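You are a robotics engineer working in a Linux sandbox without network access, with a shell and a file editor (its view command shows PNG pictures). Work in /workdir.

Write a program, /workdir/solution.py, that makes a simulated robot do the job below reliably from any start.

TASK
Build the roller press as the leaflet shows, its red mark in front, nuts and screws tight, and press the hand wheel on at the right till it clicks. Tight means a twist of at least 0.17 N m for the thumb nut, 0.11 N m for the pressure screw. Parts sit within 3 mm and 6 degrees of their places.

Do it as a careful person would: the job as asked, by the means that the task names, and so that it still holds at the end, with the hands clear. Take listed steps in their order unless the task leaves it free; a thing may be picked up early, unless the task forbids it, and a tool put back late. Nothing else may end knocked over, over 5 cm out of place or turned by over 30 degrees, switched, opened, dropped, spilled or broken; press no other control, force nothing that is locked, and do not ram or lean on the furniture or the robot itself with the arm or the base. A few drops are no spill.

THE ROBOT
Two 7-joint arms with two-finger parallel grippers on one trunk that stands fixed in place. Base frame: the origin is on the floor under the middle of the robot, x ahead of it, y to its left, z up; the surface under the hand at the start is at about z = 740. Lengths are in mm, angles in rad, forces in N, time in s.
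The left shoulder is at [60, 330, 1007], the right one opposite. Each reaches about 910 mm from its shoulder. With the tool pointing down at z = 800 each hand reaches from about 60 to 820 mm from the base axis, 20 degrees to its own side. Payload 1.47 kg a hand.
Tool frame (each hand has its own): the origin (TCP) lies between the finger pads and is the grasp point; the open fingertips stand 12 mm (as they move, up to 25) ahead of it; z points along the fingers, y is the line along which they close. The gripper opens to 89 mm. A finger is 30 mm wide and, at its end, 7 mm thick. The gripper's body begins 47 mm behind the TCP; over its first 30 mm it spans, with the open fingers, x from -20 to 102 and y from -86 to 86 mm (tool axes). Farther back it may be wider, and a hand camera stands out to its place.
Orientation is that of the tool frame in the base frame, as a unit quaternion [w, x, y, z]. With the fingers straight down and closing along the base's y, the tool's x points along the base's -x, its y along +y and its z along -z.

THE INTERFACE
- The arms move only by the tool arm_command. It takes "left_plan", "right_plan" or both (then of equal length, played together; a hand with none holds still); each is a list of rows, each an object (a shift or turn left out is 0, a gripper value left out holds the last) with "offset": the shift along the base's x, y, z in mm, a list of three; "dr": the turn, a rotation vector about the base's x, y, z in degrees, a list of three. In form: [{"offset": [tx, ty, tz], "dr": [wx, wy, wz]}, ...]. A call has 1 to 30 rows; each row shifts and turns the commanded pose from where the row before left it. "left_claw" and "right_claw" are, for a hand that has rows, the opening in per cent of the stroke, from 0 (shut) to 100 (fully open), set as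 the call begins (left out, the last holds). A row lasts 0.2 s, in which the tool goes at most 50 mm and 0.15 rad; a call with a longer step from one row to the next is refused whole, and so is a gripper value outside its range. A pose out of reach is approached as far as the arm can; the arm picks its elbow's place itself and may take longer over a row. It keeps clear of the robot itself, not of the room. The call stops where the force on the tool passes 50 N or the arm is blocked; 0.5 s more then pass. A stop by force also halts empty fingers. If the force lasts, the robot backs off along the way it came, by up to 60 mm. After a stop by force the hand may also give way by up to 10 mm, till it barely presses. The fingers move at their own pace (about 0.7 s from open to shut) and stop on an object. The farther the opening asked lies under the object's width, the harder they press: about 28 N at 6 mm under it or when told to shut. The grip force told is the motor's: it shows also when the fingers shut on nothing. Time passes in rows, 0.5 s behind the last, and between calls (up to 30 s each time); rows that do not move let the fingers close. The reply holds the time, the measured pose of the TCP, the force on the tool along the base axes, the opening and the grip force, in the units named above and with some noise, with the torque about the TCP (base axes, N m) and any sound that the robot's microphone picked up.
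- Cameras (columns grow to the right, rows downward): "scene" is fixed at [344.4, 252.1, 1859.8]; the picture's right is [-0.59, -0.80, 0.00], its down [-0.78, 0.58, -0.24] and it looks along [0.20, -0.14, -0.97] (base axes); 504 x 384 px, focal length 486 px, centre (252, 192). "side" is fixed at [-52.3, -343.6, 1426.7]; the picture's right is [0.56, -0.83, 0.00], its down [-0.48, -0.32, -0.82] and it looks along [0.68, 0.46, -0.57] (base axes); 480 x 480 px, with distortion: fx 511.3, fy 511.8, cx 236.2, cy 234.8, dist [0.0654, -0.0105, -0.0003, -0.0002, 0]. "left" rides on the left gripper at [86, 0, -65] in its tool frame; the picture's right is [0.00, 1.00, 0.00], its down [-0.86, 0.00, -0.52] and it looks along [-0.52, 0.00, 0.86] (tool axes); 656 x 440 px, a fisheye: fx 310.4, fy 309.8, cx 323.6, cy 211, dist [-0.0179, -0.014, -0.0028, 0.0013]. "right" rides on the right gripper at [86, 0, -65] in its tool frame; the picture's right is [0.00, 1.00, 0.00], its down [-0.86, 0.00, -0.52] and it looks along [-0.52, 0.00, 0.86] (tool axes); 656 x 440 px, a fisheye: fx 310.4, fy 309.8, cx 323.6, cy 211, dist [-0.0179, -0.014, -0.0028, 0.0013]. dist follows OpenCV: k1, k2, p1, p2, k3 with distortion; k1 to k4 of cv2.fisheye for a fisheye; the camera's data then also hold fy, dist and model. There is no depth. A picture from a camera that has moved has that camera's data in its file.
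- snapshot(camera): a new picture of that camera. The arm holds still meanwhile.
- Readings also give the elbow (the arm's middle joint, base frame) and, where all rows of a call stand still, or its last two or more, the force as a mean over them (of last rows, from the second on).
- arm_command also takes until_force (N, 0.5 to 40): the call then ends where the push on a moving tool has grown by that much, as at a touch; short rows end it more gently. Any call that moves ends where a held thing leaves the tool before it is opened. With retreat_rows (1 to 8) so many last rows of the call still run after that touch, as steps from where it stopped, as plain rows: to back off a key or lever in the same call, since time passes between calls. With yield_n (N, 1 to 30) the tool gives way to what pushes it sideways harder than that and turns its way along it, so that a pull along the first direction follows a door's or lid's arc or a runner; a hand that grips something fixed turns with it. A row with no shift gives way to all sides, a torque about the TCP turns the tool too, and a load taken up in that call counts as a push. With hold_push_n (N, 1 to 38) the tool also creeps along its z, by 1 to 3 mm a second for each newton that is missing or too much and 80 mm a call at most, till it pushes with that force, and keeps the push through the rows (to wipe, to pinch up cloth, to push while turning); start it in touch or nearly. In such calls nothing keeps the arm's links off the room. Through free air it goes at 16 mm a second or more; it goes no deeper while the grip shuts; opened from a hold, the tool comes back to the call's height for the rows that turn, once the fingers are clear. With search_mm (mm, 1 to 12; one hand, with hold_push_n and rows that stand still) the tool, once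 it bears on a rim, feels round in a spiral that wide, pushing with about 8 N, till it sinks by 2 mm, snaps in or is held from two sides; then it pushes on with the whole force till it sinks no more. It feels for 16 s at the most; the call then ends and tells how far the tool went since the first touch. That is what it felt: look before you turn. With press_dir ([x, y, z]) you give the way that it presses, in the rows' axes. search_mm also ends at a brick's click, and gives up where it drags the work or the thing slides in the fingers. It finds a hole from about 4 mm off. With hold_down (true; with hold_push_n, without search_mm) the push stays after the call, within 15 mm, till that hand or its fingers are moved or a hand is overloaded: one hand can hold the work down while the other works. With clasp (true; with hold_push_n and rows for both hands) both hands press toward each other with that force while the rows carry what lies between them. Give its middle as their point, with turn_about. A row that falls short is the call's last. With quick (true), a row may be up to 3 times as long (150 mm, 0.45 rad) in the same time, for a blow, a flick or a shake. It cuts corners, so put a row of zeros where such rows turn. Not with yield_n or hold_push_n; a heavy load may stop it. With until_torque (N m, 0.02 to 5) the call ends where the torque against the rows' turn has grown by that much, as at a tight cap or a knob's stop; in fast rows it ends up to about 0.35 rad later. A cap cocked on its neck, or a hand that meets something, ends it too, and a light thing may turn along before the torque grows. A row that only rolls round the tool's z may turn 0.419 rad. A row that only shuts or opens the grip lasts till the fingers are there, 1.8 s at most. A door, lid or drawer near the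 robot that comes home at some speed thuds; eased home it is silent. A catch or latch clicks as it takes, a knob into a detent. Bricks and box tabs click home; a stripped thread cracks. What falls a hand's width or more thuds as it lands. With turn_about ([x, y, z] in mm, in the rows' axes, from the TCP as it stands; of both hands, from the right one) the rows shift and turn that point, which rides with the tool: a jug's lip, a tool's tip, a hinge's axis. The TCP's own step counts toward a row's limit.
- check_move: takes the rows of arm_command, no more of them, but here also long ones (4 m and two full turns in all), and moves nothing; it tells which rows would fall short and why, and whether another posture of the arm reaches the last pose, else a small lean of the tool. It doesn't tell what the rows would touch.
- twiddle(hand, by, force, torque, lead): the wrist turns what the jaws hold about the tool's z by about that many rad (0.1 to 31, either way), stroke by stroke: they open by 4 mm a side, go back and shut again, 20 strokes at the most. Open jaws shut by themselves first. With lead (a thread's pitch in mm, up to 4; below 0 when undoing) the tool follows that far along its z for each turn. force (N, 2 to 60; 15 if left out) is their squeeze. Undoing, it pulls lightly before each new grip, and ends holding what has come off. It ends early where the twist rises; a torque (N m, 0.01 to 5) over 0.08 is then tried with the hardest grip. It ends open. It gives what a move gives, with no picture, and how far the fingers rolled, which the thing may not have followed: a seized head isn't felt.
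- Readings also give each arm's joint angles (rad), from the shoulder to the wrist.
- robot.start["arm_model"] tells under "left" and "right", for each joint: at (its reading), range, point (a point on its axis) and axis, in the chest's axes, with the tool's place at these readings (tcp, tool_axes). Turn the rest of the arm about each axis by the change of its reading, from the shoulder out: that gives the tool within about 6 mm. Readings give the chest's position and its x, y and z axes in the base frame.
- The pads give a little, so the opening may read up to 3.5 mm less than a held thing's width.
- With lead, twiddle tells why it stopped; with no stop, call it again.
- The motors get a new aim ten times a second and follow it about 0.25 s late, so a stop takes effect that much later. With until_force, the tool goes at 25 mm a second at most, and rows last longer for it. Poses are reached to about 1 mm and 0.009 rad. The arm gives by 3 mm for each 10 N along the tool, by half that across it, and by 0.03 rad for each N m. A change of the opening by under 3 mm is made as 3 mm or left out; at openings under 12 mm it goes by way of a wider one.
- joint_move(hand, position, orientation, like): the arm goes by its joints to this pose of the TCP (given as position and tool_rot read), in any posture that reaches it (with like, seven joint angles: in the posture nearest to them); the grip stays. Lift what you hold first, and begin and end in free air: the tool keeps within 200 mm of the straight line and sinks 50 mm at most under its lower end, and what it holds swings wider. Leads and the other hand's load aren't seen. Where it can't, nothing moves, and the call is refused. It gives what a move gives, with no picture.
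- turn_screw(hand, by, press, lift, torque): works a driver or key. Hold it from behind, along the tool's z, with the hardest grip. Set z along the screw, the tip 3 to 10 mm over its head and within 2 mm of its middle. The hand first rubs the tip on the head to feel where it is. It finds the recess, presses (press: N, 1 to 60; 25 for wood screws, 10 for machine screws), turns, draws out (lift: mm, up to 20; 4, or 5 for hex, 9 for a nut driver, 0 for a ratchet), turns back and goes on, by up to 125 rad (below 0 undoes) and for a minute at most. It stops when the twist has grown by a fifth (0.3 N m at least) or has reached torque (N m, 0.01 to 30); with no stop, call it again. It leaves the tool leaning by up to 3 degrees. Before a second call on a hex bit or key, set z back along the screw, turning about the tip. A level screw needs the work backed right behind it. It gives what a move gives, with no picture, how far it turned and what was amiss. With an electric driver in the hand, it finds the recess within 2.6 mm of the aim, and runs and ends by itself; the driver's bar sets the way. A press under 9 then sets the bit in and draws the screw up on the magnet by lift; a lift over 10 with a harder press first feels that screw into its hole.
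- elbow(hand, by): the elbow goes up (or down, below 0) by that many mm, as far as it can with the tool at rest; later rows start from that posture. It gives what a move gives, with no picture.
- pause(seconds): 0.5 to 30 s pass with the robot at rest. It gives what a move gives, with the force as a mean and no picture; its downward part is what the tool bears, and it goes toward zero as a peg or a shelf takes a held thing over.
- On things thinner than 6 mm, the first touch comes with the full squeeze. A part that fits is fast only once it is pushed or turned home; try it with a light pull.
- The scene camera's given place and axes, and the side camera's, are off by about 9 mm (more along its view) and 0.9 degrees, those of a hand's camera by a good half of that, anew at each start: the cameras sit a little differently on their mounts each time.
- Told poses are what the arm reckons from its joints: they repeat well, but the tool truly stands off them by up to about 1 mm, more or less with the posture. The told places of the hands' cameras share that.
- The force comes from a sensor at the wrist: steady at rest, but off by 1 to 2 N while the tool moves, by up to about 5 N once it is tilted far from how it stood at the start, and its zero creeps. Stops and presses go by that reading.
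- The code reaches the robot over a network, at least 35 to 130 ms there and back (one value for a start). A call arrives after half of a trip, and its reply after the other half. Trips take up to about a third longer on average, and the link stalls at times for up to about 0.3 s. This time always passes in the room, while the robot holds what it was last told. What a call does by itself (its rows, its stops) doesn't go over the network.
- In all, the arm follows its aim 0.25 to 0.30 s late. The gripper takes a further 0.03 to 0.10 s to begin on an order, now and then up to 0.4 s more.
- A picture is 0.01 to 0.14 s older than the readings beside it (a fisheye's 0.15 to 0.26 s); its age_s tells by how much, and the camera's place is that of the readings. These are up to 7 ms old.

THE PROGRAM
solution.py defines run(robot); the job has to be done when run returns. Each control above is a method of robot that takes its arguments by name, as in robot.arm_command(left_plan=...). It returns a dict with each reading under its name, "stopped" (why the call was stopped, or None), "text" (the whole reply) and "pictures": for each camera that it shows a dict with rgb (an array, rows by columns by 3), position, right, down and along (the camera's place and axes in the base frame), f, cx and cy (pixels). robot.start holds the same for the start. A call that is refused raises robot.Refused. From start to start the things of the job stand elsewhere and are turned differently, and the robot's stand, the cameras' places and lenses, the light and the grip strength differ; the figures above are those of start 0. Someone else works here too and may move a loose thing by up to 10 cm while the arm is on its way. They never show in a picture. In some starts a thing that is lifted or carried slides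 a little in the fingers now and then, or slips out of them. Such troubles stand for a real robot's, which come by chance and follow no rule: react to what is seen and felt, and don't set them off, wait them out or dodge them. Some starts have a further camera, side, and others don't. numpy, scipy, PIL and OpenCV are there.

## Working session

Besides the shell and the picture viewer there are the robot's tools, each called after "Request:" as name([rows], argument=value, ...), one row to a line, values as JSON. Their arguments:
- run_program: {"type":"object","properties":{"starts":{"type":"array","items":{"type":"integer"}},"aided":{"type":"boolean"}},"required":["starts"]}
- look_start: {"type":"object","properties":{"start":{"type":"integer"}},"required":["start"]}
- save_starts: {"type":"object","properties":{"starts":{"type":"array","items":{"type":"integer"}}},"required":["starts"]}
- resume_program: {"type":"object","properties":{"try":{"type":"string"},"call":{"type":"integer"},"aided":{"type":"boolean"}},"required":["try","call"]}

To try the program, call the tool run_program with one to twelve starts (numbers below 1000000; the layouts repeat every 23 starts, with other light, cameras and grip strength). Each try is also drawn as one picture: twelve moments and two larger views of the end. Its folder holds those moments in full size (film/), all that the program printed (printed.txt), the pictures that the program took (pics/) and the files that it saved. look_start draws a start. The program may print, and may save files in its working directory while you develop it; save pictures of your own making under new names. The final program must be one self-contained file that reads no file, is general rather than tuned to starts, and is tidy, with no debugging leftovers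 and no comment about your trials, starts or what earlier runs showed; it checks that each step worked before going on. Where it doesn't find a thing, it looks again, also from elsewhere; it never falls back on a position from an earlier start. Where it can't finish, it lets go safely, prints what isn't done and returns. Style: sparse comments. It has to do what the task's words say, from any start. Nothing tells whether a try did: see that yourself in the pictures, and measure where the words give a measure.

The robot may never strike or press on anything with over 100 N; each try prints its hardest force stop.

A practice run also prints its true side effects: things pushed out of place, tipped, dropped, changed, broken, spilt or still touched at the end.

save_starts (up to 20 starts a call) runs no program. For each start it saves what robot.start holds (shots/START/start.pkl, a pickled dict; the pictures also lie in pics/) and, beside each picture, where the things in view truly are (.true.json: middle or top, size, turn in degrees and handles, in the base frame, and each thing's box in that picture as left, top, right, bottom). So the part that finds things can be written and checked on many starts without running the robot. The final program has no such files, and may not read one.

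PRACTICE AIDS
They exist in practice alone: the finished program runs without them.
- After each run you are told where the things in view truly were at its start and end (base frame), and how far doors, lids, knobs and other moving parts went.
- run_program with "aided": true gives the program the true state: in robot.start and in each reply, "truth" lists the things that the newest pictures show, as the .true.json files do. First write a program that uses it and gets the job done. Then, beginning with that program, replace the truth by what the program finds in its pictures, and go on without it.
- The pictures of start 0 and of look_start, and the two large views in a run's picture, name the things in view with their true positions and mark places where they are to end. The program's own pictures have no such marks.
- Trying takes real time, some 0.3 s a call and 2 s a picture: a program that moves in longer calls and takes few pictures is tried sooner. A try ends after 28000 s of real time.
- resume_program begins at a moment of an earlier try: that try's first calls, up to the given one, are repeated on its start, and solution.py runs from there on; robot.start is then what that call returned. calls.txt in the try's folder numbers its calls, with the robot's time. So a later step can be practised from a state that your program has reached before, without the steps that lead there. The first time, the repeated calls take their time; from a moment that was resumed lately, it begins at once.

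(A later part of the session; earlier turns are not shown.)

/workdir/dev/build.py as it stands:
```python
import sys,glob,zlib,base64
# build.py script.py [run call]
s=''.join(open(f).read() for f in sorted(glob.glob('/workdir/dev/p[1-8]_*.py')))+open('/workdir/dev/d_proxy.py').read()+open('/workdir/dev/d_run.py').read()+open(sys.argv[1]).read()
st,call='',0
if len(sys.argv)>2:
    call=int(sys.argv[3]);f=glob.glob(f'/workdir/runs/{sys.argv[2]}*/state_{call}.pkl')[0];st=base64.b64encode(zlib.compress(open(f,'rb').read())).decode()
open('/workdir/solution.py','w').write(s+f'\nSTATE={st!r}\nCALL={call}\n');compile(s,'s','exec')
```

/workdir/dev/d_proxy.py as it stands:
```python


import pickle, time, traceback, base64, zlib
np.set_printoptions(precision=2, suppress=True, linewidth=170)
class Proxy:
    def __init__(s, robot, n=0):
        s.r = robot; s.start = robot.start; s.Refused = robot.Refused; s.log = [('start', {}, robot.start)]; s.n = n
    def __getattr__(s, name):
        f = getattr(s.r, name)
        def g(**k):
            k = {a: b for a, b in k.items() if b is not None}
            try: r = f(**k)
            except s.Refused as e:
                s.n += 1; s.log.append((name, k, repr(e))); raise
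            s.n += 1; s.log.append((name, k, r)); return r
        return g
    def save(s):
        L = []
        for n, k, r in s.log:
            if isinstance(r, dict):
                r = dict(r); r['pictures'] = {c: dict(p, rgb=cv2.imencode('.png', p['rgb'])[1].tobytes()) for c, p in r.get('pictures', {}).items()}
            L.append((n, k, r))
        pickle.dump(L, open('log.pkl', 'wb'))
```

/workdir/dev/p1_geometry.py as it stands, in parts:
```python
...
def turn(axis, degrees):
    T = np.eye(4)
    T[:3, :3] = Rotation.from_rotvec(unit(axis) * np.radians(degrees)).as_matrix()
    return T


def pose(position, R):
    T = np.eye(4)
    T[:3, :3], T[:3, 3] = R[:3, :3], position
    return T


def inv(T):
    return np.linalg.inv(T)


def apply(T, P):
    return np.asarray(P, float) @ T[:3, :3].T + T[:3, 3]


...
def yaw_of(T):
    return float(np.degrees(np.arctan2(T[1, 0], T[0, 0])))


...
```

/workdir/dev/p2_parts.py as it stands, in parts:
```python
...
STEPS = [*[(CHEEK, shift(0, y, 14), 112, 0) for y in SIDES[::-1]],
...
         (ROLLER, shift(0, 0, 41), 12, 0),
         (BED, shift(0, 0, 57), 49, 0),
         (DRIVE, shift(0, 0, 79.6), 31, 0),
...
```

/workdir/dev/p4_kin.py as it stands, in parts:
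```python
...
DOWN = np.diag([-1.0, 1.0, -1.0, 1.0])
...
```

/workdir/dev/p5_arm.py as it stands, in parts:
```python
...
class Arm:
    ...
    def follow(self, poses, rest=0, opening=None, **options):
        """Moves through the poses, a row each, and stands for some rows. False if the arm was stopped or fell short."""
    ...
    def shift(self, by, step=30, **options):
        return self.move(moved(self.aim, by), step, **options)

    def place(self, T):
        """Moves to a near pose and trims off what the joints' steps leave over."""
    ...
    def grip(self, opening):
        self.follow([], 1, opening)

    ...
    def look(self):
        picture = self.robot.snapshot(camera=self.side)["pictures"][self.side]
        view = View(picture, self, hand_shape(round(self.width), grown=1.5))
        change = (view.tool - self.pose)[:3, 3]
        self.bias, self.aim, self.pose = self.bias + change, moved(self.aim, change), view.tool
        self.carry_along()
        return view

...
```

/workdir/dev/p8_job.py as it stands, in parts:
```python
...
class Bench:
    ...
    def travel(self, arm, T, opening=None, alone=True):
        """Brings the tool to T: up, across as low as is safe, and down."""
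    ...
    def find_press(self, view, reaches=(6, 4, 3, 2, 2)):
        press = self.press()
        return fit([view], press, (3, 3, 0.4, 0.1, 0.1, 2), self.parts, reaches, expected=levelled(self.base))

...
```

```bash
cd /workdir/dev; cat > s2.py <<'E'
def nut(R):
    r = R.snapshot(camera='left')
    return [int(t['yaw']) for t in r['truth'] if 'nut' in t['name'] and t['centre'][2] > 800]
def script(b, R):
    L = b.arms[0]; seat = STEPS[13][1]
    at = lambda h, yaw: pose(apply(b.base.pose @ seat, [0, 0, h]), turn(Z, yaw) @ DOWN)
    b.travel(L, at(60, 270), 34); b.find_press(L.look())
    L.place(at(33, 270)); L.grip(0); out = []
    for i in range(8):
        L.shift(-1.2 * Z, rest=2); out.append('%.1f:%.1f' % (L.pose[2, 3] - 862, L.force[2]))
    print('axial', *out); L.grip(34)
    for tilt in (0, 3, 6):
        L.place(at(28.5, 270)); L.follow([], 2); z = L.moment[2]; L.grip(0)
        c = shift(*apply(b.base.pose @ seat, [0, 0, 9]))
        if tilt: L.follow([c @ turn(L.aim[:3, 0], tilt) @ inv(c) @ L.aim], 2)
        out = [L.width, L.force.round(1), L.moment]
        for i in range(9):
            L.follow([c @ turn(Z, -3) @ inv(c) @ L.aim], 0); out.append('%.2f' % (L.moment[2] - z))
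        print(tilt, *out, L.force, nut(R)); L.grip(34)
    L.place(at(28.5, 300)); L.grip(0)
    L.follow([L.aim @ turn(Z, 22 * i) for i in range(1, 10)]); print('fast', L.moment, nut(R))
    L.grip(34)
    L.shift(50 * Z)
E
python build.py s2.py 019 312
```

```text
(no output)
```

Request:
resume_program(try="019_start18", call=312, aided=true)

```text
start 18: the program ran to its end; ended at 984 s after 74 calls; force stops 0; side effects: none; picture: runs/027_start18/film.png
truly, at the start (base frame, mm): press base middle [605.0, 130.0, 809.0], turned -90.0 degrees; bed roller middle [667.0, -75.0, 762.0], turned -180.0 degrees; drive roller middle [732.0, -88.0, 762.0], turned -180.0 degrees; side cheek middle [660.0, 265.0, 792.0], turned -90.0 degrees; thin runner middle [608.0, -75.0, 754.0], turned -180.0 degrees; brass bearing middle [479.0, 544.0, 758.0], turned -47.0 degrees; brass bearing middle [493.0, 406.0, 758.0], turned -90.0 degrees; red bridge middle [600.0, -210.0, 757.0], turned -90.0 degrees; side cheek middle [660.0, 327.0, 792.0], turned -90.0 degrees; thin runner middle [558.0, -75.0, 754.0], turned -180.0 degrees; brass bearing middle [476.0, 353.0, 758.0], turned -50.0 degrees; brass bearing middle [493.0, 474.0, 758.0], turned -90.0 degrees; red bridge middle [600.0, -265.0, 757.0], turned -90.0 degrees; sliding bed middle [646.0, 493.0, 762.0], turned 163.0 degrees; thumb nut middle [490.0, 5.0, 753.0], turned -90.0 degrees; thumb nut middle [490.0, -48.0, 753.0], turned -90.0 degrees
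truly, at the end (base frame, mm): press base middle [605.0, 130.0, 809.0], turned -90.0 degrees; bed roller middle [605.0, 130.0, 787.0], turned 179.0 degrees; drive roller middle [606.0, 117.0, 825.0], turned 179.0 degrees; side cheek middle [606.0, 193.0, 806.0], turned -91.0 degrees; thin runner middle [535.0, 130.0, 795.0], turned -1.0 degrees; brass bearing middle [605.0, 67.0, 830.0], turned -90.0 degrees; red bridge middle [606.0, 192.0, 857.0], turned -91.0 degrees; side cheek middle [605.0, 67.0, 806.0], turned -90.0 degrees; thin runner middle [676.0, 130.0, 795.0], turned 180.0 degrees; brass bearing middle [605.0, 67.0, 782.0], turned -90.0 degrees; brass bearing middle [606.0, 193.0, 830.0], turned -91.0 degrees; red bridge middle [605.0, 67.0, 857.0], turned 91.0 degrees; sliding bed middle [606.0, 130.0, 814.0], turned -91.0 degrees; thumb nut middle [635.0, 193.0, 869.0], turned -134.0 degrees; thumb nut middle [490.0, -48.0, 753.0], turned -90.0 degrees; pressure screw middle [490.0, -215.0, 772.0], turned -90.0 degrees
axial 33.2:2.6 33.2:5.7 33.2:7.2 33.2:8.9 33.2:10.5 33.2:12.0 33.2:14.7 33.1:16.5
0 22.0 [-1.6 -0.1  6.9] [0.03 0.25 0.02] 0.22 0.27 0.32 0.27 0.27 0.28 0.35 0.19 0.17 [-5.1  0.4  9.2] [-132]
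3 22.0 [-0.8  1.   0.4] [ 0.08 -0.16  0.04] 0.20 0.15 0.17 0.18 0.19 0.21 0.16 0.17 0.14 [-2.2 -0.1  0.5] [-133]
6 22.8 [-3.1 -0.6  2. ] [ 0.05 -0.2   0.03] 0.20 0.20 0.18 0.23 0.20 0.21 0.22 0.16 0.18 [-2.8 -0.3  2.6] [-134]
fast [-0.1   0.23  0.13] [-134]
real 236 calls 386
```

```bash
cd /workdir/dev; cat > s2.py <<'E'
def nut(R):
    r = R.snapshot(camera='left')
    return [int(t['yaw']) for t in r['truth'] if 'nut' in t['name'] and t['centre'][2] > 800]
def script(b, R):
    L = b.arms[0]; seat = STEPS[13][1]
    at = lambda h, yaw: pose(apply(b.base.pose @ seat, [0, 0, h]), turn(Z, yaw + yaw_of(b.base.pose)) @ DOWN)
    b.travel(L, at(60, 184), 34); b.find_press(L.look())
    for h in (21, 21, 15, 15, 9, 9, 9):
        L.place(at(h, 184)); L.grip(0); out = []
        for i in range(4):
            L.follow([L.aim @ turn(Z, 2)], 0); out.append('%.2f' % (L.moment[2]))
        print(h, *out, L.force, nut(R)); L.grip(32)
    L.place(at(28.5, 184)); L.grip(0); out = []
    for i in range(8):
        L.follow([L.aim @ turn(Z, -2)], 0); out.append('%.2f%s' % (L.moment[2], nut(R)))
    print('undo', *out)
    L.grip(34)
    L.shift(50 * Z)
E
python build.py s2.py 019 312
```

```text
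(no output)
```

Request:
resume_program(try="019_start18", call=312, aided=true)

```text
start 18: the program ran to its end; ended at 978 s after 95 calls; force stops 0; side effects: none; picture: runs/028_start18/film.png
truly, at the start (base frame, mm): press base middle [605.0, 130.0, 809.0], turned -90.0 degrees; bed roller middle [667.0, -75.0, 762.0], turned -180.0 degrees; drive roller middle [732.0, -88.0, 762.0], turned -180.0 degrees; side cheek middle [660.0, 265.0, 792.0], turned -90.0 degrees; thin runner middle [608.0, -75.0, 754.0], turned -180.0 degrees; brass bearing middle [479.0, 544.0, 758.0], turned -47.0 degrees; brass bearing middle [493.0, 406.0, 758.0], turned -90.0 degrees; red bridge middle [600.0, -210.0, 757.0], turned -90.0 degrees; side cheek middle [660.0, 327.0, 792.0], turned -90.0 degrees; thin runner middle [558.0, -75.0, 754.0], turned -180.0 degrees; brass bearing middle [476.0, 353.0, 758.0], turned -50.0 degrees; brass bearing middle [493.0, 474.0, 758.0], turned -90.0 degrees; red bridge middle [600.0, -265.0, 757.0], turned -90.0 degrees; sliding bed middle [646.0, 493.0, 762.0], turned 163.0 degrees; thumb nut middle [490.0, 5.0, 753.0], turned -90.0 degrees; thumb nut middle [490.0, -48.0, 753.0], turned -90.0 degrees
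truly, at the end (base frame, mm): press base middle [605.0, 130.0, 809.0], turned -90.0 degrees; bed roller middle [605.0, 130.0, 787.0], turned 179.0 degrees; drive roller middle [606.0, 117.0, 825.0], turned 179.0 degrees; side cheek middle [606.0, 192.0, 806.0], turned -91.0 degrees; thin runner middle [535.0, 130.0, 795.0], turned 0.0 degrees; brass bearing middle [606.0, 192.0, 782.0], turned -91.0 degrees; brass bearing middle [605.0, 67.0, 830.0], turned -90.0 degrees; red bridge middle [606.0, 193.0, 857.0], turned -90.0 degrees; side cheek middle [605.0, 67.0, 806.0], turned -90.0 degrees; thin runner middle [675.0, 129.0, 795.0], turned 180.0 degrees; brass bearing middle [604.0, 67.0, 782.0], turned -90.0 degrees; brass bearing middle [606.0, 192.0, 830.0], turned -91.0 degrees; red bridge middle [604.0, 67.0, 857.0], turned 92.0 degrees; sliding bed middle [606.0, 129.0, 814.0], turned -91.0 degrees; thumb nut middle [634.0, 193.0, 869.0], turned -131.0 degrees; thumb nut middle [490.0, -48.0, 753.0], turned -90.0 degrees
21 0.15 0.15 0.20 0.14 [0.3 3.2 0.9] [-125]
21 0.20 0.16 0.19 0.13 [0.1 3.4 0.7] [-127]
15 0.22 0.20 0.20 0.12 [0.  2.9 0.2] [-129]
15 0.25 0.20 0.18 0.13 [0.4 2.7 0.5] [-131]
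9 0.16 0.22 0.18 0.37 [1.1 2.4 0.4] [-131]
9 0.16 0.17 0.22 0.32 [0.4 2.8 0.1] [-132]
9 0.17 0.14 0.21 0.34 [ 1.9 -0.2  0. ] [-133]
undo -0.17[-133] -0.14[-132] -0.18[-132] -0.19[-132] -0.14[-132] -0.12[-131] -0.13[-131] -0.19[-131]
real 214 calls 407
```

```bash
cd /workdir/dev; wc -l p*.py; cat p1_geometry.py p2_parts.py
```

```text
  193 p1_geometry.py
  103 p2_parts.py
  265 p3_vision.py
   55 p4_kin.py
  145 p5_arm.py
  160 p6_find.py
  167 p7_plan.py
  193 p8_job.py
   11 pl.py
 1292 total
"""Builds the roller press: finds each part by fitting its model to the hand cameras' pictures, then sets it in by feel."""
import dataclasses
import functools
import itertools

import cv2
import numpy as np
from scipy import ndimage
from scipy.spatial.transform import Rotation

# ---------------------------------------------------------------- frames

X, Y, Z = np.eye(3)


def unit(v):
    v = np.asarray(v, float)
    return v / (np.sqrt((v * v).sum(-1, keepdims=True)) + 1e-12)


def shift(x=0.0, y=0.0, z=0.0):
    T = np.eye(4)
    T[:3, 3] = x, y, z
    return T


def turn(axis, degrees):
    T = np.eye(4)
    T[:3, :3] = Rotation.from_rotvec(unit(axis) * np.radians(degrees)).as_matrix()
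    return T


def pose(position, R):
    T = np.eye(4)
    T[:3, :3], T[:3, 3] = R[:3, :3], position
    return T


def inv(T):
    return np.linalg.inv(T)


def apply(T, P):
    return np.asarray(P, float) @ T[:3, :3].T + T[:3, 3]


def moved(T, by):
    return shift(*by) @ T


def rotvec(A, B):
    """The turn from B to A about the base axes, in rad."""
    return Rotation.from_matrix(A[:3, :3] @ B[:3, :3].T).as_rotvec()


def stepped(T, step):
    return pose(T[:3, 3] + step[:3], Rotation.from_rotvec(step[3:]).as_matrix() @ T[:3, :3])


def angle(a, b):
    return float(np.degrees(np.arccos(np.clip(unit(a) @ unit(b), -1, 1))))


def yaw_of(T):
    return float(np.degrees(np.arctan2(T[1, 0], T[0, 0])))


def wrap(degrees, period=360):
    return (degrees + period / 2) % period - period / 2


def dist(a, b):
    return float(np.linalg.norm(np.asarray(a) - np.asarray(b)))


def flat(x, y, z, yaw):
    return shift(x, y, z) @ turn(Z, yaw)


# ---------------------------------------------------------------- shapes

def line_points(a, b, step):
    n = max(1, int(round(dist(a, b) / step)))
    return a + np.outer((np.arange(n) + 0.5) / n, b - a), np.tile(unit(b - a), (n, 1))


def ring_points(centre, axis, radius, step):
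    a = np.linspace(0, 2 * np.pi, max(12, int(2 * np.pi * radius / step)), endpoint=False)
    e1, e2 = np.eye(3)[(axis + 1) % 3], np.eye(3)[(axis + 2) % 3]
    return (np.asarray(centre, float) + radius * (np.outer(np.cos(a), e1) + np.outer(np.sin(a), e2)),
            np.outer(-np.sin(a), e1) + np.outer(np.cos(a), e2))


class Prism:
    """A convex outline, given in the two other axes in their order, drawn out along one axis."""

    def __init__(self, outline, axis, lo, hi):
        others = [i for i in range(3) if i != axis]
        self.ends = np.zeros((2, len(outline), 3))
        self.ends[:, :, others] = outline
        self.ends[0, :, axis], self.ends[1, :, axis] = min(lo, hi), max(lo, hi)
        A, e = self.ends[0], np.eye(3)[axis]
        n = unit(np.cross(np.roll(A, -1, 0) - A, e))
        n *= np.sign(np.sum(n * (A - A.mean(0)), 1))[:, None]
        self.n = np.vstack([n, e, -e])
        self.d = np.r_[np.sum(n * A, 1), max(lo, hi), -min(lo, hi)]

    def edges(self, step):
        A, B = self.ends
        pairs = [*zip(A, np.roll(A, -1, 0)), *zip(B, np.roll(B, -1, 0)), *zip(A, B)]
        return [line_points(a, b, step) for a, b in pairs]


def box(x, y, z):
    return Prism([(x[0], y[0]), (x[1], y[0]), (x[1], y[1]), (x[0], y[1])], 2, *z)


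class Cylinder(Prism):
    def __init__(self, radius, axis, lo, hi, at=(0, 0)):
        a = np.arange(16) * np.pi / 8
        super().__init__(np.c_[np.cos(a), np.sin(a)] * radius + at, axis, lo, hi)
        self.radius, self.axis, self.centres = radius, axis, self.ends.mean(1)

    def edges(self, step):
        return [ring_points(c, self.axis, self.radius, step) for c in self.centres]

    def limbs(self, eye, step):
        P, tangent = line_points(*self.centres, step)
        w = eye - P[0]
        w[self.axis] = 0
        c = self.radius / max(np.linalg.norm(w), 1e-6)
        if c > 0.5:
            return []
        side = np.cross(tangent[0], unit(w)) * np.sqrt(1 - c * c)
        return [(P + self.radius * (c * unit(w) + s * side), tangent) for s in (-1, 1)]


class Shape:
    """A union of convex solids with its edges; marks are further edges drawn on its faces."""

    def __init__(self, solids, marks=(), step=2.0):
        self.solids, self.step = solids, step
        self.n, self.d = np.vstack([s.n for s in solids]), np.concatenate([s.d for s in solids])
        self.first = np.cumsum([0] + [len(s.d) for s in solids[:-1]])
        corners = np.vstack([s.ends.reshape(-1, 3) for s in solids])
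        self.lo, self.hi = corners.min(0), corners.max(0)
        self.centre, self.radius = (self.lo + self.hi) / 2, dist(self.lo, self.hi) / 2
        self.corners, self.core = corners, np.vstack([(s.ends.reshape(-1, 3) + s.ends.mean((0, 1))) / 2 for s in solids])
        skins = [np.vstack([*s.ends, *[e[0] for e in Prism.edges(s, 8) if len(e[0]) > 1]]) for s in solids]
        self.skin, self.cuts = np.vstack(skins), np.cumsum([len(s) for s in skins[:-1]], dtype=int)
        P, tangent = map(np.vstack, zip(*[e for s in solids for e in s.edges(step)]))
        e1 = unit(np.cross(tangent, [0.53, 0.31, 0.79]))
        e2 = np.cross(tangent, e1)
        filled = np.mean([self.depth(P + 0.6 * (np.cos(a) * e1 + np.sin(a) * e2)) < 0
                          for a in np.arange(48) * np.pi / 24 + 0.01], 0)
        keep = (abs(filled - 0.5) > 0.04) & (filled < 0.9)
        self.points = np.vstack([P[keep], *[m[0] for m in marks]])
        self.tangents = np.vstack([tangent[keep], *[m[1] for m in marks]])

    def depth(self, P):
        """About the distance of points from the surface, below 0 inside."""
        return np.maximum.reduceat(P @ self.n.T - self.d, self.first, 1).min(1)

    def entry(self, eye, rays):
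        """Where along eye + t * ray the shape is first met; inf if it is not."""
        den = rays @ self.n.T
        den[abs(den) < 1e-9] = 1e-9
        t = (self.d - self.n @ eye) / den
        enter = np.maximum.reduceat(np.where(den < 0, t, -np.inf), self.first, 1)
        leave = np.minimum.reduceat(np.where(den > 0, t, np.inf), self.first, 1)
        return np.where((enter < leave) & (leave > 0), enter, np.inf).min(1)

    def hides(self, eye, P):
        rays, ahead = P - eye, self.centre - eye
        length = np.sqrt(np.einsum("ij,ij->i", rays, rays))
        hidden = ahead @ ahead - (rays @ ahead / length) ** 2 < self.radius ** 2
        if hidden.any():
            hidden[hidden] = self.entry(eye, rays[hidden] / length[hidden, None]) < length[hidden] - 0.8
        return hidden

    def outline(self, eye):
        """Edge points and their directions as seen from eye."""
        limbs = [e for s in self.solids if isinstance(s, Cylinder) for e in s.limbs(eye, self.step)]
        P, tangent = map(np.vstack, zip((self.points, self.tangents), *limbs))
        seen = ~self.hides(eye, P)
        return P[seen], tangent[seen]


def rectangle(x, y, z, step=2.0):
    c = np.array([(x[0], y[0], z), (x[1], y[0], z), (x[1], y[1], z), (x[0], y[1], z)], float)
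    return [line_points(a, b, step) for a, b in zip(c, np.roll(c, -1, 0))]




# ---------------------------------------------------------------- the parts (mm; in the press x is back, y left, z up)

TABLE, BOARD = 740.0, 746.0
SAME, HALF_TURN = np.eye(4), turn(Z, 180)
STUDS = [(29 * a, 63 * b) for b in (1, -1) for a in (1, -1)]


def mirrored(outlines, half):
    return [Prism(np.array(o) * [side, 1], 1, -half, half) for o in outlines for side in (-1, 1)]


def holes(places, z, radius):
    return [ring_points((x, 0, z), 2, radius, 1) for x in places]


class Kind:
    """A sort of part. colours: rows of middles and spreads of View.tint; rests: the ways it can lie, with their heights
    over the board; twins: the turns that leave it the same, as does any turn about round_axis;
    pinches: the point, closing direction and width of each way to take it."""

    def __init__(self, name, count, shape, colours, rests, twins, pinches, round_axis=None):
        self.name, self.count, self.shape, self.colours = name, count, shape, np.array(colours)
        self.twins, self.pinches, self.round_axis, self.sure = twins, pinches, round_axis, 0.5
        self.rests = [shift(z=lift - apply(R, shape.corners)[:, 2].min()) @ R for R, lift in rests]

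    def period(self, rest):
        """After how many degrees of yaw the resting part looks the same."""
        P = apply(rest, self.shape.corners)
        middle = shift(*apply(rest, self.shape.centre))
        same = [a for a in (22.5, 180) if self.shape.depth(apply(inv(rest) @ middle @ turn(Z, a) @ inv(middle), P)).max() < 0.3]
        return {22.5: 1, 180: 180}[same[0]] if same else 360


class Part:
    def __init__(self, kind, T):
        self.kind, self.shape, self.pose = kind, kind.shape, T
        self.seat, self.quality, self.level = None, 0.0, True

    @property
    def centre(self):
        return apply(self.pose, self.shape.centre)


def over(z):
    """The half turn about x that swaps the heights 0 and z."""
    return shift(z=z) @ turn(X, 180)


GREY, WHITE = [-0.13, 0.28, -0.05, 0.06, 0.1, 0.5], [-0.13, 0.25, 0.22, 0.055, 0.09, 0.22]
SLATE, BLACK = [-0.13, 0.31, -0.85, 0.06, 0.09, 0.35], [-0.08, 0.28, -1.3, 0.09, 0.16, 0.55]
GREEN, RED = [-0.4, 0.02, -1, 0.17, 0.14, 0.6], [0.65, 0.17, -0.9, 0.22, 0.18, 0.6]
BRASS, BROWN = [0.1, -0.75, -0.45, 0.16, 0.33, 0.65], [0.27, -0.03, -0.65, 0.1, 0.13, 0.4]
CREAM = [-0.11, 0.19, 0.15, 0.05, 0.07, 0.25]
ON_SIDE = turn(X, 90)

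BASE = Kind("base", 1, Shape([box((-95, 95), (-85, 85), (0, 14))] + [Cylinder(2.9, 2, 14, 126, at) for at in STUDS],
                             rectangle((-91, -78.8), (-25, 25), 14), 3),
            [SLATE], [(SAME, 0)], [SAME], [])
CHEEK = Kind("cheek", 2, Shape([box((-84, 84), (-9, 9), (0, 10))] + mirrored([
    [(14, 0), (42, 0), (42, 92), (16, 92), (14, 88)], [(14, 0), (84, 0), (84, 32), (14, 32)],
    [(14, 0), (66.4, 0), (66.4, 38), (64.5, 42), (14, 42)], [(84, 0), (73.6, 0), (73.6, 38), (75.5, 42), (84, 42)]], 9),
    holes((-29, 29), 92, 3.3) + holes((-29, 29), 0, 3.3)),
    [GREEN], [(SAME, 0), (ON_SIDE, 0)], [SAME, HALF_TURN], [((0, 0, 80), X, 84)])
BEARING = Kind("bearing", 4, Shape([box((-13.6, 13.6), (-13.5, 13.5), (0, 12))] + mirrored([
    [(5.35, 0), (13.6, 0), (13.6, 24), (8.4, 24), (5.35, 20)]], 13.5) + [
    box((13.6 * a, 18 * a), (9.55 * b, 13.5 * b), (0, 24)) for a in (-1, 1) for b in (-1, 1)], step=1.3),
    [BRASS], [(SAME, 0), (over(24), 0), (ON_SIDE, 0), (turn(Y, 90), 0)], [SAME, HALF_TURN], [((0, 0, 12), Y, 27)])
RUNNER = Kind("runner", 2, Shape([Cylinder(8, 1, -52.5, 52.5), Cylinder(3, 1, -72, 72)]),
              [WHITE], [(SAME, 0)], [SAME, HALF_TURN], [((0, 0, 0), X, 16)], 1)
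ROLLER = Kind("bed roller", 1, Shape([Cylinder(16, 1, -47, 47), Cylinder(5, 1, -77, 77)]),
              [GREY], [(SAME, 0)], [SAME, HALF_TURN], [((0, 0, 0), X, 32)], 1)
DRIVE = Kind("drive roller", 1, Shape([Cylinder(16, 1, -47, 47), Cylinder(5, 1, -104, 77), Cylinder(9, 1, -85, -82)]),
             [BLACK], [(SAME, 0)], [SAME], [((0, 0, 0), X, 32)], 1)
BED = Kind("sliding bed", 1, Shape([box((-92, 92), (-52.5, 52.5), (0, 6)), box((-66, 66), (-45, 45), (0, 6.6))] + [
    box((80 * a, 92 * a), (-25, 25), (0, 22)) for a in (-1, 1)], step=3),
    [BROWN, CREAM], [(SAME, 6), (SAME, 0)], [SAME, HALF_TURN], [((86, 0, 15), X, 12)])
BRIDGE = Kind("bridge", 2, Shape([box((-42, 42), (-9, 9), (0, 10))], holes((-29, 0, 29), 10, 3.3) + holes((-29, 0, 29), 0, 3.3)),
              [RED], [(SAME, 6), (SAME, 0), (ON_SIDE, 0)], [SAME, HALF_TURN, over(10), over(10) @ HALF_TURN], [((0, 0, 5), Y, 18)])
NUT = Kind("thumb nut", 4, Shape([Cylinder(10.8, 2, 0, 14)], holes([0], 14, 3) + holes([0], 0, 3), 1.3),
           [GREY], [(SAME, 0), (ON_SIDE, 0)], [SAME, over(14)], [((0, 0, 7), Y, 21.6)], 2)
SCREW = Kind("pressure screw", 2, Shape([Cylinder(13.6, 2, 40, 53), Cylinder(2.9, 2, 0, 40)], step=1.5),
             [BLACK], [(SAME, 0), (turn(X, 75), 0), (over(53), 0)], [SAME], [((0, 0, 46.5), Y, 27)], 2)
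WHEEL = Kind("hand wheel", 1, Shape([Cylinder(38, 1, -7, 7), Cylinder(11, 1, -11, 11)], [
    ring_points((0, side * y, 0), 1, r, 1.5) for side in (-1, 1) for y, r in ((7, 27), (11, 5.1))]),
    [GREEN], [(SAME, 0), (ON_SIDE, 0)], [SAME, HALF_TURN], [((0, 0, 0), X, 76)], 1)
SOCKET = Kind("screw stand", 2, Shape([Cylinder(9, 2, 0, 10)], holes([0], 10, 3.2), 1.3), [[0, 0, 0, 1, 1, 1]], [(SAME, 0)], [SAME], [], 2)
KINDS = [BASE, CHEEK, BED, DRIVE, ROLLER, RUNNER, BRIDGE, WHEEL, BEARING, SCREW, NUT]

# The leaflet's steps: what goes where in the press, how far from there it enters its guides, and how far it may fall.
SIDES = (63, -63)
STEPS = [*[(CHEEK, shift(0, y, 14), 112, 0) for y in SIDES[::-1]],
         *[(BEARING, shift(0, y, 24), 82, 22) for y in SIDES],
         *[(RUNNER, shift(x, 0, 49), 13, 0) for x in (70, -70)],
         (ROLLER, shift(0, 0, 41), 12, 0),
         (BED, shift(0, 0, 57), 49, 0),
         (DRIVE, shift(0, 0, 79.6), 31, 0),
         *[(BEARING, shift(0, y, 72.6) @ over(24), 33.4, 14) for y in SIDES],
         *[(BRIDGE, shift(0, y, 106), 20, 0) for y in SIDES],
         *[(NUT, shift(x, y, 116), 10, 0) for x, y in STUDS],
         *[(SCREW, shift(0, y, 96.6), 19.4, 0) for y in SIDES],
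         (WHEEL, shift(0, -96, 79.6), 19, 0)]
```

```bash
cd /workdir/dev; cat p3_vision.py p4_kin.py
```

```text
# ---------------------------------------------------------------- pictures and model fitting

MOUNT = pose([86.4, 0, -64.9], np.array([[0, 1, 0], unit([-0.856, 0, -0.517]), unit([-0.517, 0, 0.856])]).T)
LEVEL, LOOSE = (6, 6, 0.1, 0.05, 0.05, 8), (6, 6, 4, 6, 6, 8)


class View:
    """One picture of a hand's camera."""

    def __init__(self, picture, arm, gripper):
        self.data, self.rgb, self.arm, self.gripper = picture, picture["rgb"], arm, gripper
        u, _, vt = np.linalg.svd(np.array([picture["right"], picture["down"], picture["along"]]).T)
        self.tool = self.told = pose(picture["position"], u @ vt) @ inv(MOUNT)
        self.smooth = cv2.GaussianBlur(self.rgb.astype(np.float32), (0, 0), 0.7)
        self.cache = {}

    @property
    def camera(self):
        return self.tool @ self.arm.mount

    @property
    def eye(self):
        return self.camera[:3, 3]

    def pixels(self, Q):
        p, r = self.data, np.hypot(Q[..., 0], Q[..., 1]) + 1e-9
        t = np.minimum(np.arctan2(r, Q[..., 2]), 1.4)
        return Q[..., :2] * (t * self.stretch(t) / r)[..., None] * [p["f"], p["fy"]] + [p["cx"], p["cy"]]

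    def stretch(self, t):
        k, t2 = self.data["dist"], t * t
        return 1 + t2 * (k[0] + t2 * (k[1] + t2 * (k[2] + t2 * k[3])))

    def project(self, P):
        return self.pixels(apply(inv(self.camera), P))

    def rays(self, uv):
        p = self.data
        q = (uv - [p["cx"], p["cy"]]) / [p["f"], p["fy"]]
        t = r = np.linalg.norm(q, axis=-1, keepdims=True) + 1e-9
        for _ in range(8):
            t = r / self.stretch(t)
        return np.concatenate([q / r * np.sin(t), np.cos(t)], -1) @ self.camera[:3, :3].T

    def inside(self, uv, margin=4):
        h, w = self.rgb.shape[:2]
        u, v = uv[..., 0], uv[..., 1]
        return (np.minimum(np.minimum(u, w - 1 - u), np.minimum(v, h - 1 - v)) > margin) & (
            np.hypot(u - self.data["cx"], v - self.data["cy"]) < 318 - margin)

    def faces(self, part):
        return dist(self.eye, part.centre) < 470 and self.inside(self.project(part.centre), -part.shape.radius)

    def sample(self, uv, image=None):
        image = self.smooth if image is None else image
        grid = np.asarray(uv, np.float32).reshape(-1, 2)
        n = len(grid)
        grid = np.vstack([grid, np.zeros((-n % 1024 + 1024, 2), np.float32)]).reshape(-1, 1024, 2)
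        values = cv2.remap(image, grid, None, cv2.INTER_LINEAR, borderMode=cv2.BORDER_REPLICATE)
        return values.reshape(-1, *image.shape[2:])[:n].reshape(*uv.shape[:-1], *image.shape[2:])

    def clear(self, P, others=()):
        """Which points lie in the picture with neither the fingers nor other parts before them."""
        seen = self.inside(self.project(P))
        for shape, T in [(p.shape, p.pose) for p in others] + [(self.gripper, self.tool)]:
            if seen.any():
                back = inv(T)
                seen[seen] = ~shape.hides(apply(back, self.eye), apply(back, P[seen]))
        return seen

    def outline(self, shape, T, others=()):
        """The visible edge points of a shape: in its own frame, in pixels, and their normals in the picture."""
        local, tangent = shape.outline(apply(inv(T), self.eye))
        seen = self.clear(apply(T, local), others)
        local, tangent = local[seen], tangent[seen]
        uv = self.project(apply(T, local))
        d = self.project(apply(T, local + 0.1 * tangent)) - uv
        length = np.linalg.norm(d, axis=1)
        keep = length > 0.3 * np.median(length) if len(d) else np.zeros(0, bool)
        return local[keep], uv[keep], unit(d[keep])[:, ::-1] * [1, -1]

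    def edges_near(self, uv, normal, reach):
        """For each point, how far along its normal the most telling edge lies, and that edge's weight."""
        s = np.arange(-reach - 1.5, reach + 1.6, 0.5)
        along = normal[:, ::-1] * [1, -1]
        line = uv[:, None] + s[:, None] * normal[:, None]
        left, middle, right = (self.sample(line + k * along[:, None]) for k in (-1, 0, 1))
        profile = (left + middle + right) / 3
        across = np.linalg.norm(profile[:, 2:] - profile[:, :-2], axis=2)
        lengthwise = np.linalg.norm(right - left, axis=2)[:, 1:-1] / 2
        strength = across / (np.linalg.norm(profile[:, 1:-1], axis=2) * 0.02 + 1.6)
        a, b, c = across[:, :-2], across[:, 1:-1], across[:, 2:]
        weight = np.clip(strength[:, 1:-1] - 0.7, 0, None)
        weight = weight / (weight + 1.5) * ((b >= a) & (b > c) & (b > 1.6 * lengthwise[:, 1:-1]))
        offset = s[2:-2] + 0.25 * np.clip((a - c) / np.minimum(a - 2 * b + c, -1e-6), -1, 1)
        best = np.argmax(weight * np.exp(-0.5 * (offset / (0.6 * reach)) ** 2), 1)
        rows = np.arange(len(uv))
        return offset[rows, best], weight[rows, best]

    def tint(self):
        """Logarithms of red and of blue over green, and of green."""
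        r, g, b = np.log(self.smooth + 4).transpose(2, 0, 1)
        return np.dstack([r - g, b - g, g])

    def silhouette(self, shape, T):
        mask = np.zeros(self.rgb.shape[:2], np.uint8)
        for hull in np.split((16 * self.project(apply(T, shape.skin))).astype(np.int32), shape.cuts):
            cv2.fillConvexPoly(mask, cv2.convexHull(hull), 1, shift=4)
        return mask

    def fingers(self):
        return self.silhouette(self.gripper, self.tool)

    def covered(self, parts):
        mask = np.zeros_like(self.fingers)
        for part in parts:
            if self.inside(self.project(part.centre), -part.shape.radius):
                mask |= self.silhouette(part.shape, part.pose)
        return cv2.dilate(mask, np.ones((5, 5))) > 0

    def coloured(self, kind):
        """How well each pixel has one of the kind's colours, told against that of the board, and not the table's."""
        if kind not in self.cache:
            def near(middle, spread):
                return np.exp(-np.sum(((self.tint - middle) / spread) ** 2, 2) ** 2 / 16)
            best = np.max([near(self.arm.wood + c[:3], c[3:]) for c in kind.colours], 0)
            self.cache[kind] = np.float32(best * (1 - near(self.arm.table, [0.03, 0.05, 0.35])))
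        return self.cache[kind]

    def ridges(self, blur):
        """Edges as vectors at twice their direction's angle."""
        if blur not in self.cache:
            gx, gy = (cv2.Sobel(self.smooth, cv2.CV_32F, *order) / 8 for order in ((1, 0), (0, 1)))
            field = np.dstack([np.sum(gx * gx - gy * gy, 2), np.sum(2 * gx * gy, 2)])
            floor = (np.linalg.norm(self.smooth, axis=2) * 0.02 + 1.6) ** 2
            field /= (np.linalg.norm(field, axis=2) + 4 * floor)[..., None]
            self.cache[blur] = cv2.GaussianBlur(field, (0, 0), blur) * min(1 + 0.5 * blur, 2.5)
        return self.cache[blur]

    def best_shift(self, part, reach):
        """How well, by colour and edges, the part's image fits when shifted by up to reach pixels, and that shift."""
        _, uv, normal = self.outline(part.shape, part.pose)
        body = self.silhouette(part.shape, part.pose)
        if len(uv) < 10 or not body.any():
            return 0.0, np.zeros(2)
        x, y, w, h = cv2.boundingRect(body)
        blur = int(np.clip(max(w, h) / 35, 1, 4))
        pad = 3 + blur
        body = np.pad(body[y:y + h, x:x + w], pad)
        band = cv2.dilate(body, np.ones((2 * pad + 1,) * 2, np.uint8)) - body
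        kernel = np.zeros((*body.shape, 3), np.float32)
        kernel[..., 0] = 0.6 * body / body.sum() - 0.3 * band / band.sum()
        u, v = np.clip(np.round(uv).astype(int) - [x - pad, y - pad], 0, np.array(body.shape[::-1]) - 1).T
        np.add.at(kernel[..., 1:], (v, u), np.c_[normal[:, 0] ** 2 - normal[:, 1] ** 2, 2 * normal.prod(1)] / len(uv))
        move = np.float32([[1, 0, pad + reach - x], [0, 1, pad + reach - y]])
        size = (body.shape[1] + 2 * reach, body.shape[0] + 2 * reach)
        window = np.dstack([cv2.warpAffine(a, move, size, flags=cv2.INTER_NEAREST) for a in (self.coloured(part.kind), self.ridges(blur))])
        window, kernel = (cv2.resize(a, None, fx=1 / blur, fy=1 / blur, interpolation=cv2.INTER_AREA) for a in (window, kernel))
        _, score, _, at = cv2.minMaxLoc(cv2.matchTemplate(window, kernel, cv2.TM_CCORR))
        return score * blur ** 2, np.array(at, float) * blur - reach


class Match:
    """The edge points of a part paired with the edges found near them in one view, in the frame T that it moves with."""

    def __init__(self, view, part, others, T):
        self.view, self.part = view, part
        local, _, self.normal = view.outline(part.shape, part.pose, [o for o in others if o is not part])
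        self.local = apply(inv(T) @ part.pose, local)

    def seek(self, T, reach):
        uv = self.view.project(apply(T, self.local))
        self.offset, self.weight = self.view.edges_near(uv, self.normal, reach)
        self.target = uv + self.offset[:, None] * self.normal
        return self

    def rows(self, T, scale):
        """Weighted misses in pixels, and their rates for a step of the frame and for one of the camera."""
        camera = self.view.camera
        P = apply(T, self.local)
        Q = apply(inv(camera), P)
        uv = self.view.pixels(Q)
        miss = np.sum((self.target - uv) * self.normal, 1)
        g = np.stack([np.sum((self.view.pixels(Q + 0.01 * e) - uv) * self.normal, 1) for e in np.eye(3)], 1) * 100
        w = 0.5 * np.sqrt(self.weight) * np.clip(1 - (miss / scale) ** 2, 0, None)
        g = g @ camera[:3, :3].T * w[:, None]
        return miss * w, np.c_[g, np.cross(P - T[:3, 3], g)], -np.c_[g, np.cross(P - camera[:3, 3], g)]

    def agreeing(self):
        return float(np.sum(np.minimum(1, 2.5 * self.weight) * np.exp(-0.5 * (self.offset / 0.9) ** 2)))


def matches_of(views, parts, others, T=None):
    found = [Match(v, p, others, p.pose if T is None else T) for v in views for p in parts if v.faces(p)]
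    return [m for m in found if len(m.local) > 5]


def both(R):
    return np.kron(np.eye(2), R[:3, :3])


def prior_rows(T, expected, spread, axes=SAME):
    W = np.diag(1 / np.r_[spread[:3], np.radians(spread[3:])]) @ both(axes).T
    return W @ np.r_[expected[:3, 3] - T[:3, 3], rotvec(expected, T)], W


def agreement(views, parts, others=()):
    """The share of the parts' visible edges that the pictures show, and how many edge points are visible."""
    found = [m.seek(m.part.pose, 2) for m in matches_of(views, parts, [*parts, *others])]
    count = sum(len(m.local) for m in found)
    return sum(m.agreeing() for m in found) / max(count, 1), count


def fit(views, parts, spread, others=(), reaches=(6, 4, 3, 2, 2), axes=SAME, expected=None):
    """Moves parts as one until their edges lie on those of the pictures, and gives their agreement.
    spread: how far (mm, degrees; about axes) the first part's middle may lie from where it is expected."""
    middle = shift(*parts[0].shape.centre)
    T = parts[0].pose @ middle
    expected, links = T if expected is None else expected @ middle, [inv(T) @ p.pose for p in parts]
    for i, reach in enumerate(reaches):
        if i % 2 == 0:
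            found = matches_of(views, parts, [*parts, *others], T)
        for m in found:
            m.seek(T, reach)
        for scale in (2.0, 1.2, 0.9):
            rows = [m.rows(T, scale * reach) for m in found] + [prior_rows(T, expected, spread, axes)]
            r, J = np.concatenate([r[0] for r in rows]), np.vstack([r[1] for r in rows])
            T = stepped(T, np.linalg.solve(J.T @ J, J.T @ r))
        for p, link in zip(parts, links):
            p.pose = T @ link
    return agreement(views, parts, others)


def adjust(views, parts, reaches):
    """Fits the cameras' mounts and the places of resting parts to all views together. A reach of None pairs whole outlines."""
    arms = list({v.arm: None for v in views})
    blocks = {thing: np.arange(6 * i, 6 * i + 6) for i, thing in enumerate([*parts, *views, *arms])}
    first = {p: p.pose for p in parts}
    for reach in reaches:
        found = [m.seek(m.part.pose, reach or 2) for m in matches_of(views, parts, parts)]
        if not reach:
            for m in found:
                score, by = m.view.best_shift(m.part, 32)
                m.target = m.view.project(apply(m.part.pose, m.local)) + by
                m.weight = np.full(len(m.local), max(score - 0.4, 0))
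        for scale in (2.0, 1.2, 0.9) if reach else (60, 40, 20, 12, 8):
            H, g = np.zeros((6 * len(blocks),) * 2), np.zeros(6 * len(blocks))
            terms = [([p], *prior_rows(p.pose, first[p], (20, 20, 0.2, 0.2, 0.2, 10) if p.level else LOOSE)) for p in parts]
            terms += [([v], *prior_rows(v.tool, v.told, (0.4, 0.4, 0.4, 0.06, 0.06, 0.06))) for v in views]
            terms += [([a], *prior_rows(a.mount, MOUNT, (4, 4, 9, 0.5, 0.5, 0.5), MOUNT)) for a in arms]
            for m in found:
                v = m.view
                r, of_part, of_camera = m.rows(m.part.pose, scale * (reach or 1))
                of_tool = of_camera + np.c_[np.zeros((len(r), 3)), np.cross(v.eye - v.tool[:3, 3], of_camera[:, :3])]
                terms.append(([m.part, v, v.arm], r, np.c_[of_part, of_tool, of_camera @ both(v.tool)]))
            for things, r, J in terms:
                at = np.concatenate([blocks[t] for t in things])
                H[np.ix_(at, at)] += J.T @ J
                g[at] += J.T @ r
            step = np.linalg.solve(H, g)
            for things, name in ((parts, "pose"), (views, "tool"), (arms, "mount")):
                for t in things:
                    setattr(t, name, stepped(getattr(t, name), step[blocks[t]]))
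# ---------------------------------------------------------------- the arms

DOWN = np.diag([-1.0, 1.0, -1.0, 1.0])


def skew(a):
    return np.array([[0, -a[2], a[1]], [a[2], 0, -a[0]], [-a[1], a[0], 0]])


class Kinematics:
    """One arm's chain, to tell which tool poses it reaches with its elbow up."""

    def __init__(self, model, chest):
        self.at, self.limits = np.array(model["at"]), np.array(model["range"])
        self.points, self.axes = apply(chest, model["point"]), unit(model["axis"]) @ chest[:3, :3].T
        self.tool = chest @ pose(model["tcp"], Rotation.from_matrix(np.array(model["tool_axes"]).T).as_matrix())
        self.skews = [(skew(a), skew(a) @ skew(a)) for a in self.axes]
        self.shoulder = self.points[0]
        self.ahead = unit(self.forward(np.array([0, 0.3, 0, 1.8, 0, 1.2, 0]))[0][:2, 3] - self.shoulder[:2])

    def forward(self, q):
        R, t = np.eye(3), np.zeros(3)
        points, axes = np.zeros((7, 3)), np.zeros((7, 3))
        for i, (a, (K, K2)) in enumerate(zip(q - self.at, self.skews)):
            points[i], axes[i] = R @ self.points[i] + t, R @ self.axes[i]
            R = R @ (np.eye(3) + np.sin(a) * K + (1 - np.cos(a)) * K2)
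            t = points[i] - R @ self.points[i]
        T = pose(t, R) @ self.tool
        return T, np.r_[np.cross(axes, T[:3, 3] - points).T, 200 * axes.T], axes

    def solve(self, T):
        """Joint angles for a pose, or None. The last joint may come out beyond its range: see room()."""
        wrist = T[:3, 3] - 247 * T[:3, 2] - self.shoulder
        if np.linalg.norm(wrist) > 730:
            return None
        heading = np.arctan2(wrist[1], wrist[0]) - np.arctan2(self.ahead[1], self.ahead[0])
        q = np.array([heading * self.axes[0, 2], 0.3, 0, 1.8, 0, 1.2, 0])
        now, _, axes = self.forward(q)
        q[6] = rotvec(T, now) @ axes[6]
        for _ in range(25):
            now, J, _ = self.forward(q)
            miss = np.r_[T[:3, 3] - now[:3, 3], 200 * rotvec(T, now)]
            if np.linalg.norm(miss) < 0.5:
                q[6] = np.radians(wrap(np.degrees(q[6])))
                return q if np.all((q[:6] > self.limits[:6, 0] + 0.1) & (q[:6] < self.limits[:6, 1] - 0.1)) else None
            J = np.delete(J, 2, 1)
            step = np.linalg.solve(J.T @ J + 20 * np.eye(6), J.T @ miss)
            q += np.insert(step * min(1, 0.5 / abs(step).max()), 2, 0)
        return None

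    def room(self, q):
        """How far (rad) a posture is from the stretched elbow and from the ends of the last joint."""
        return -1.0 if q is None else min(q[3] - 0.62, self.limits[6, 1] - abs(q[6]))
```

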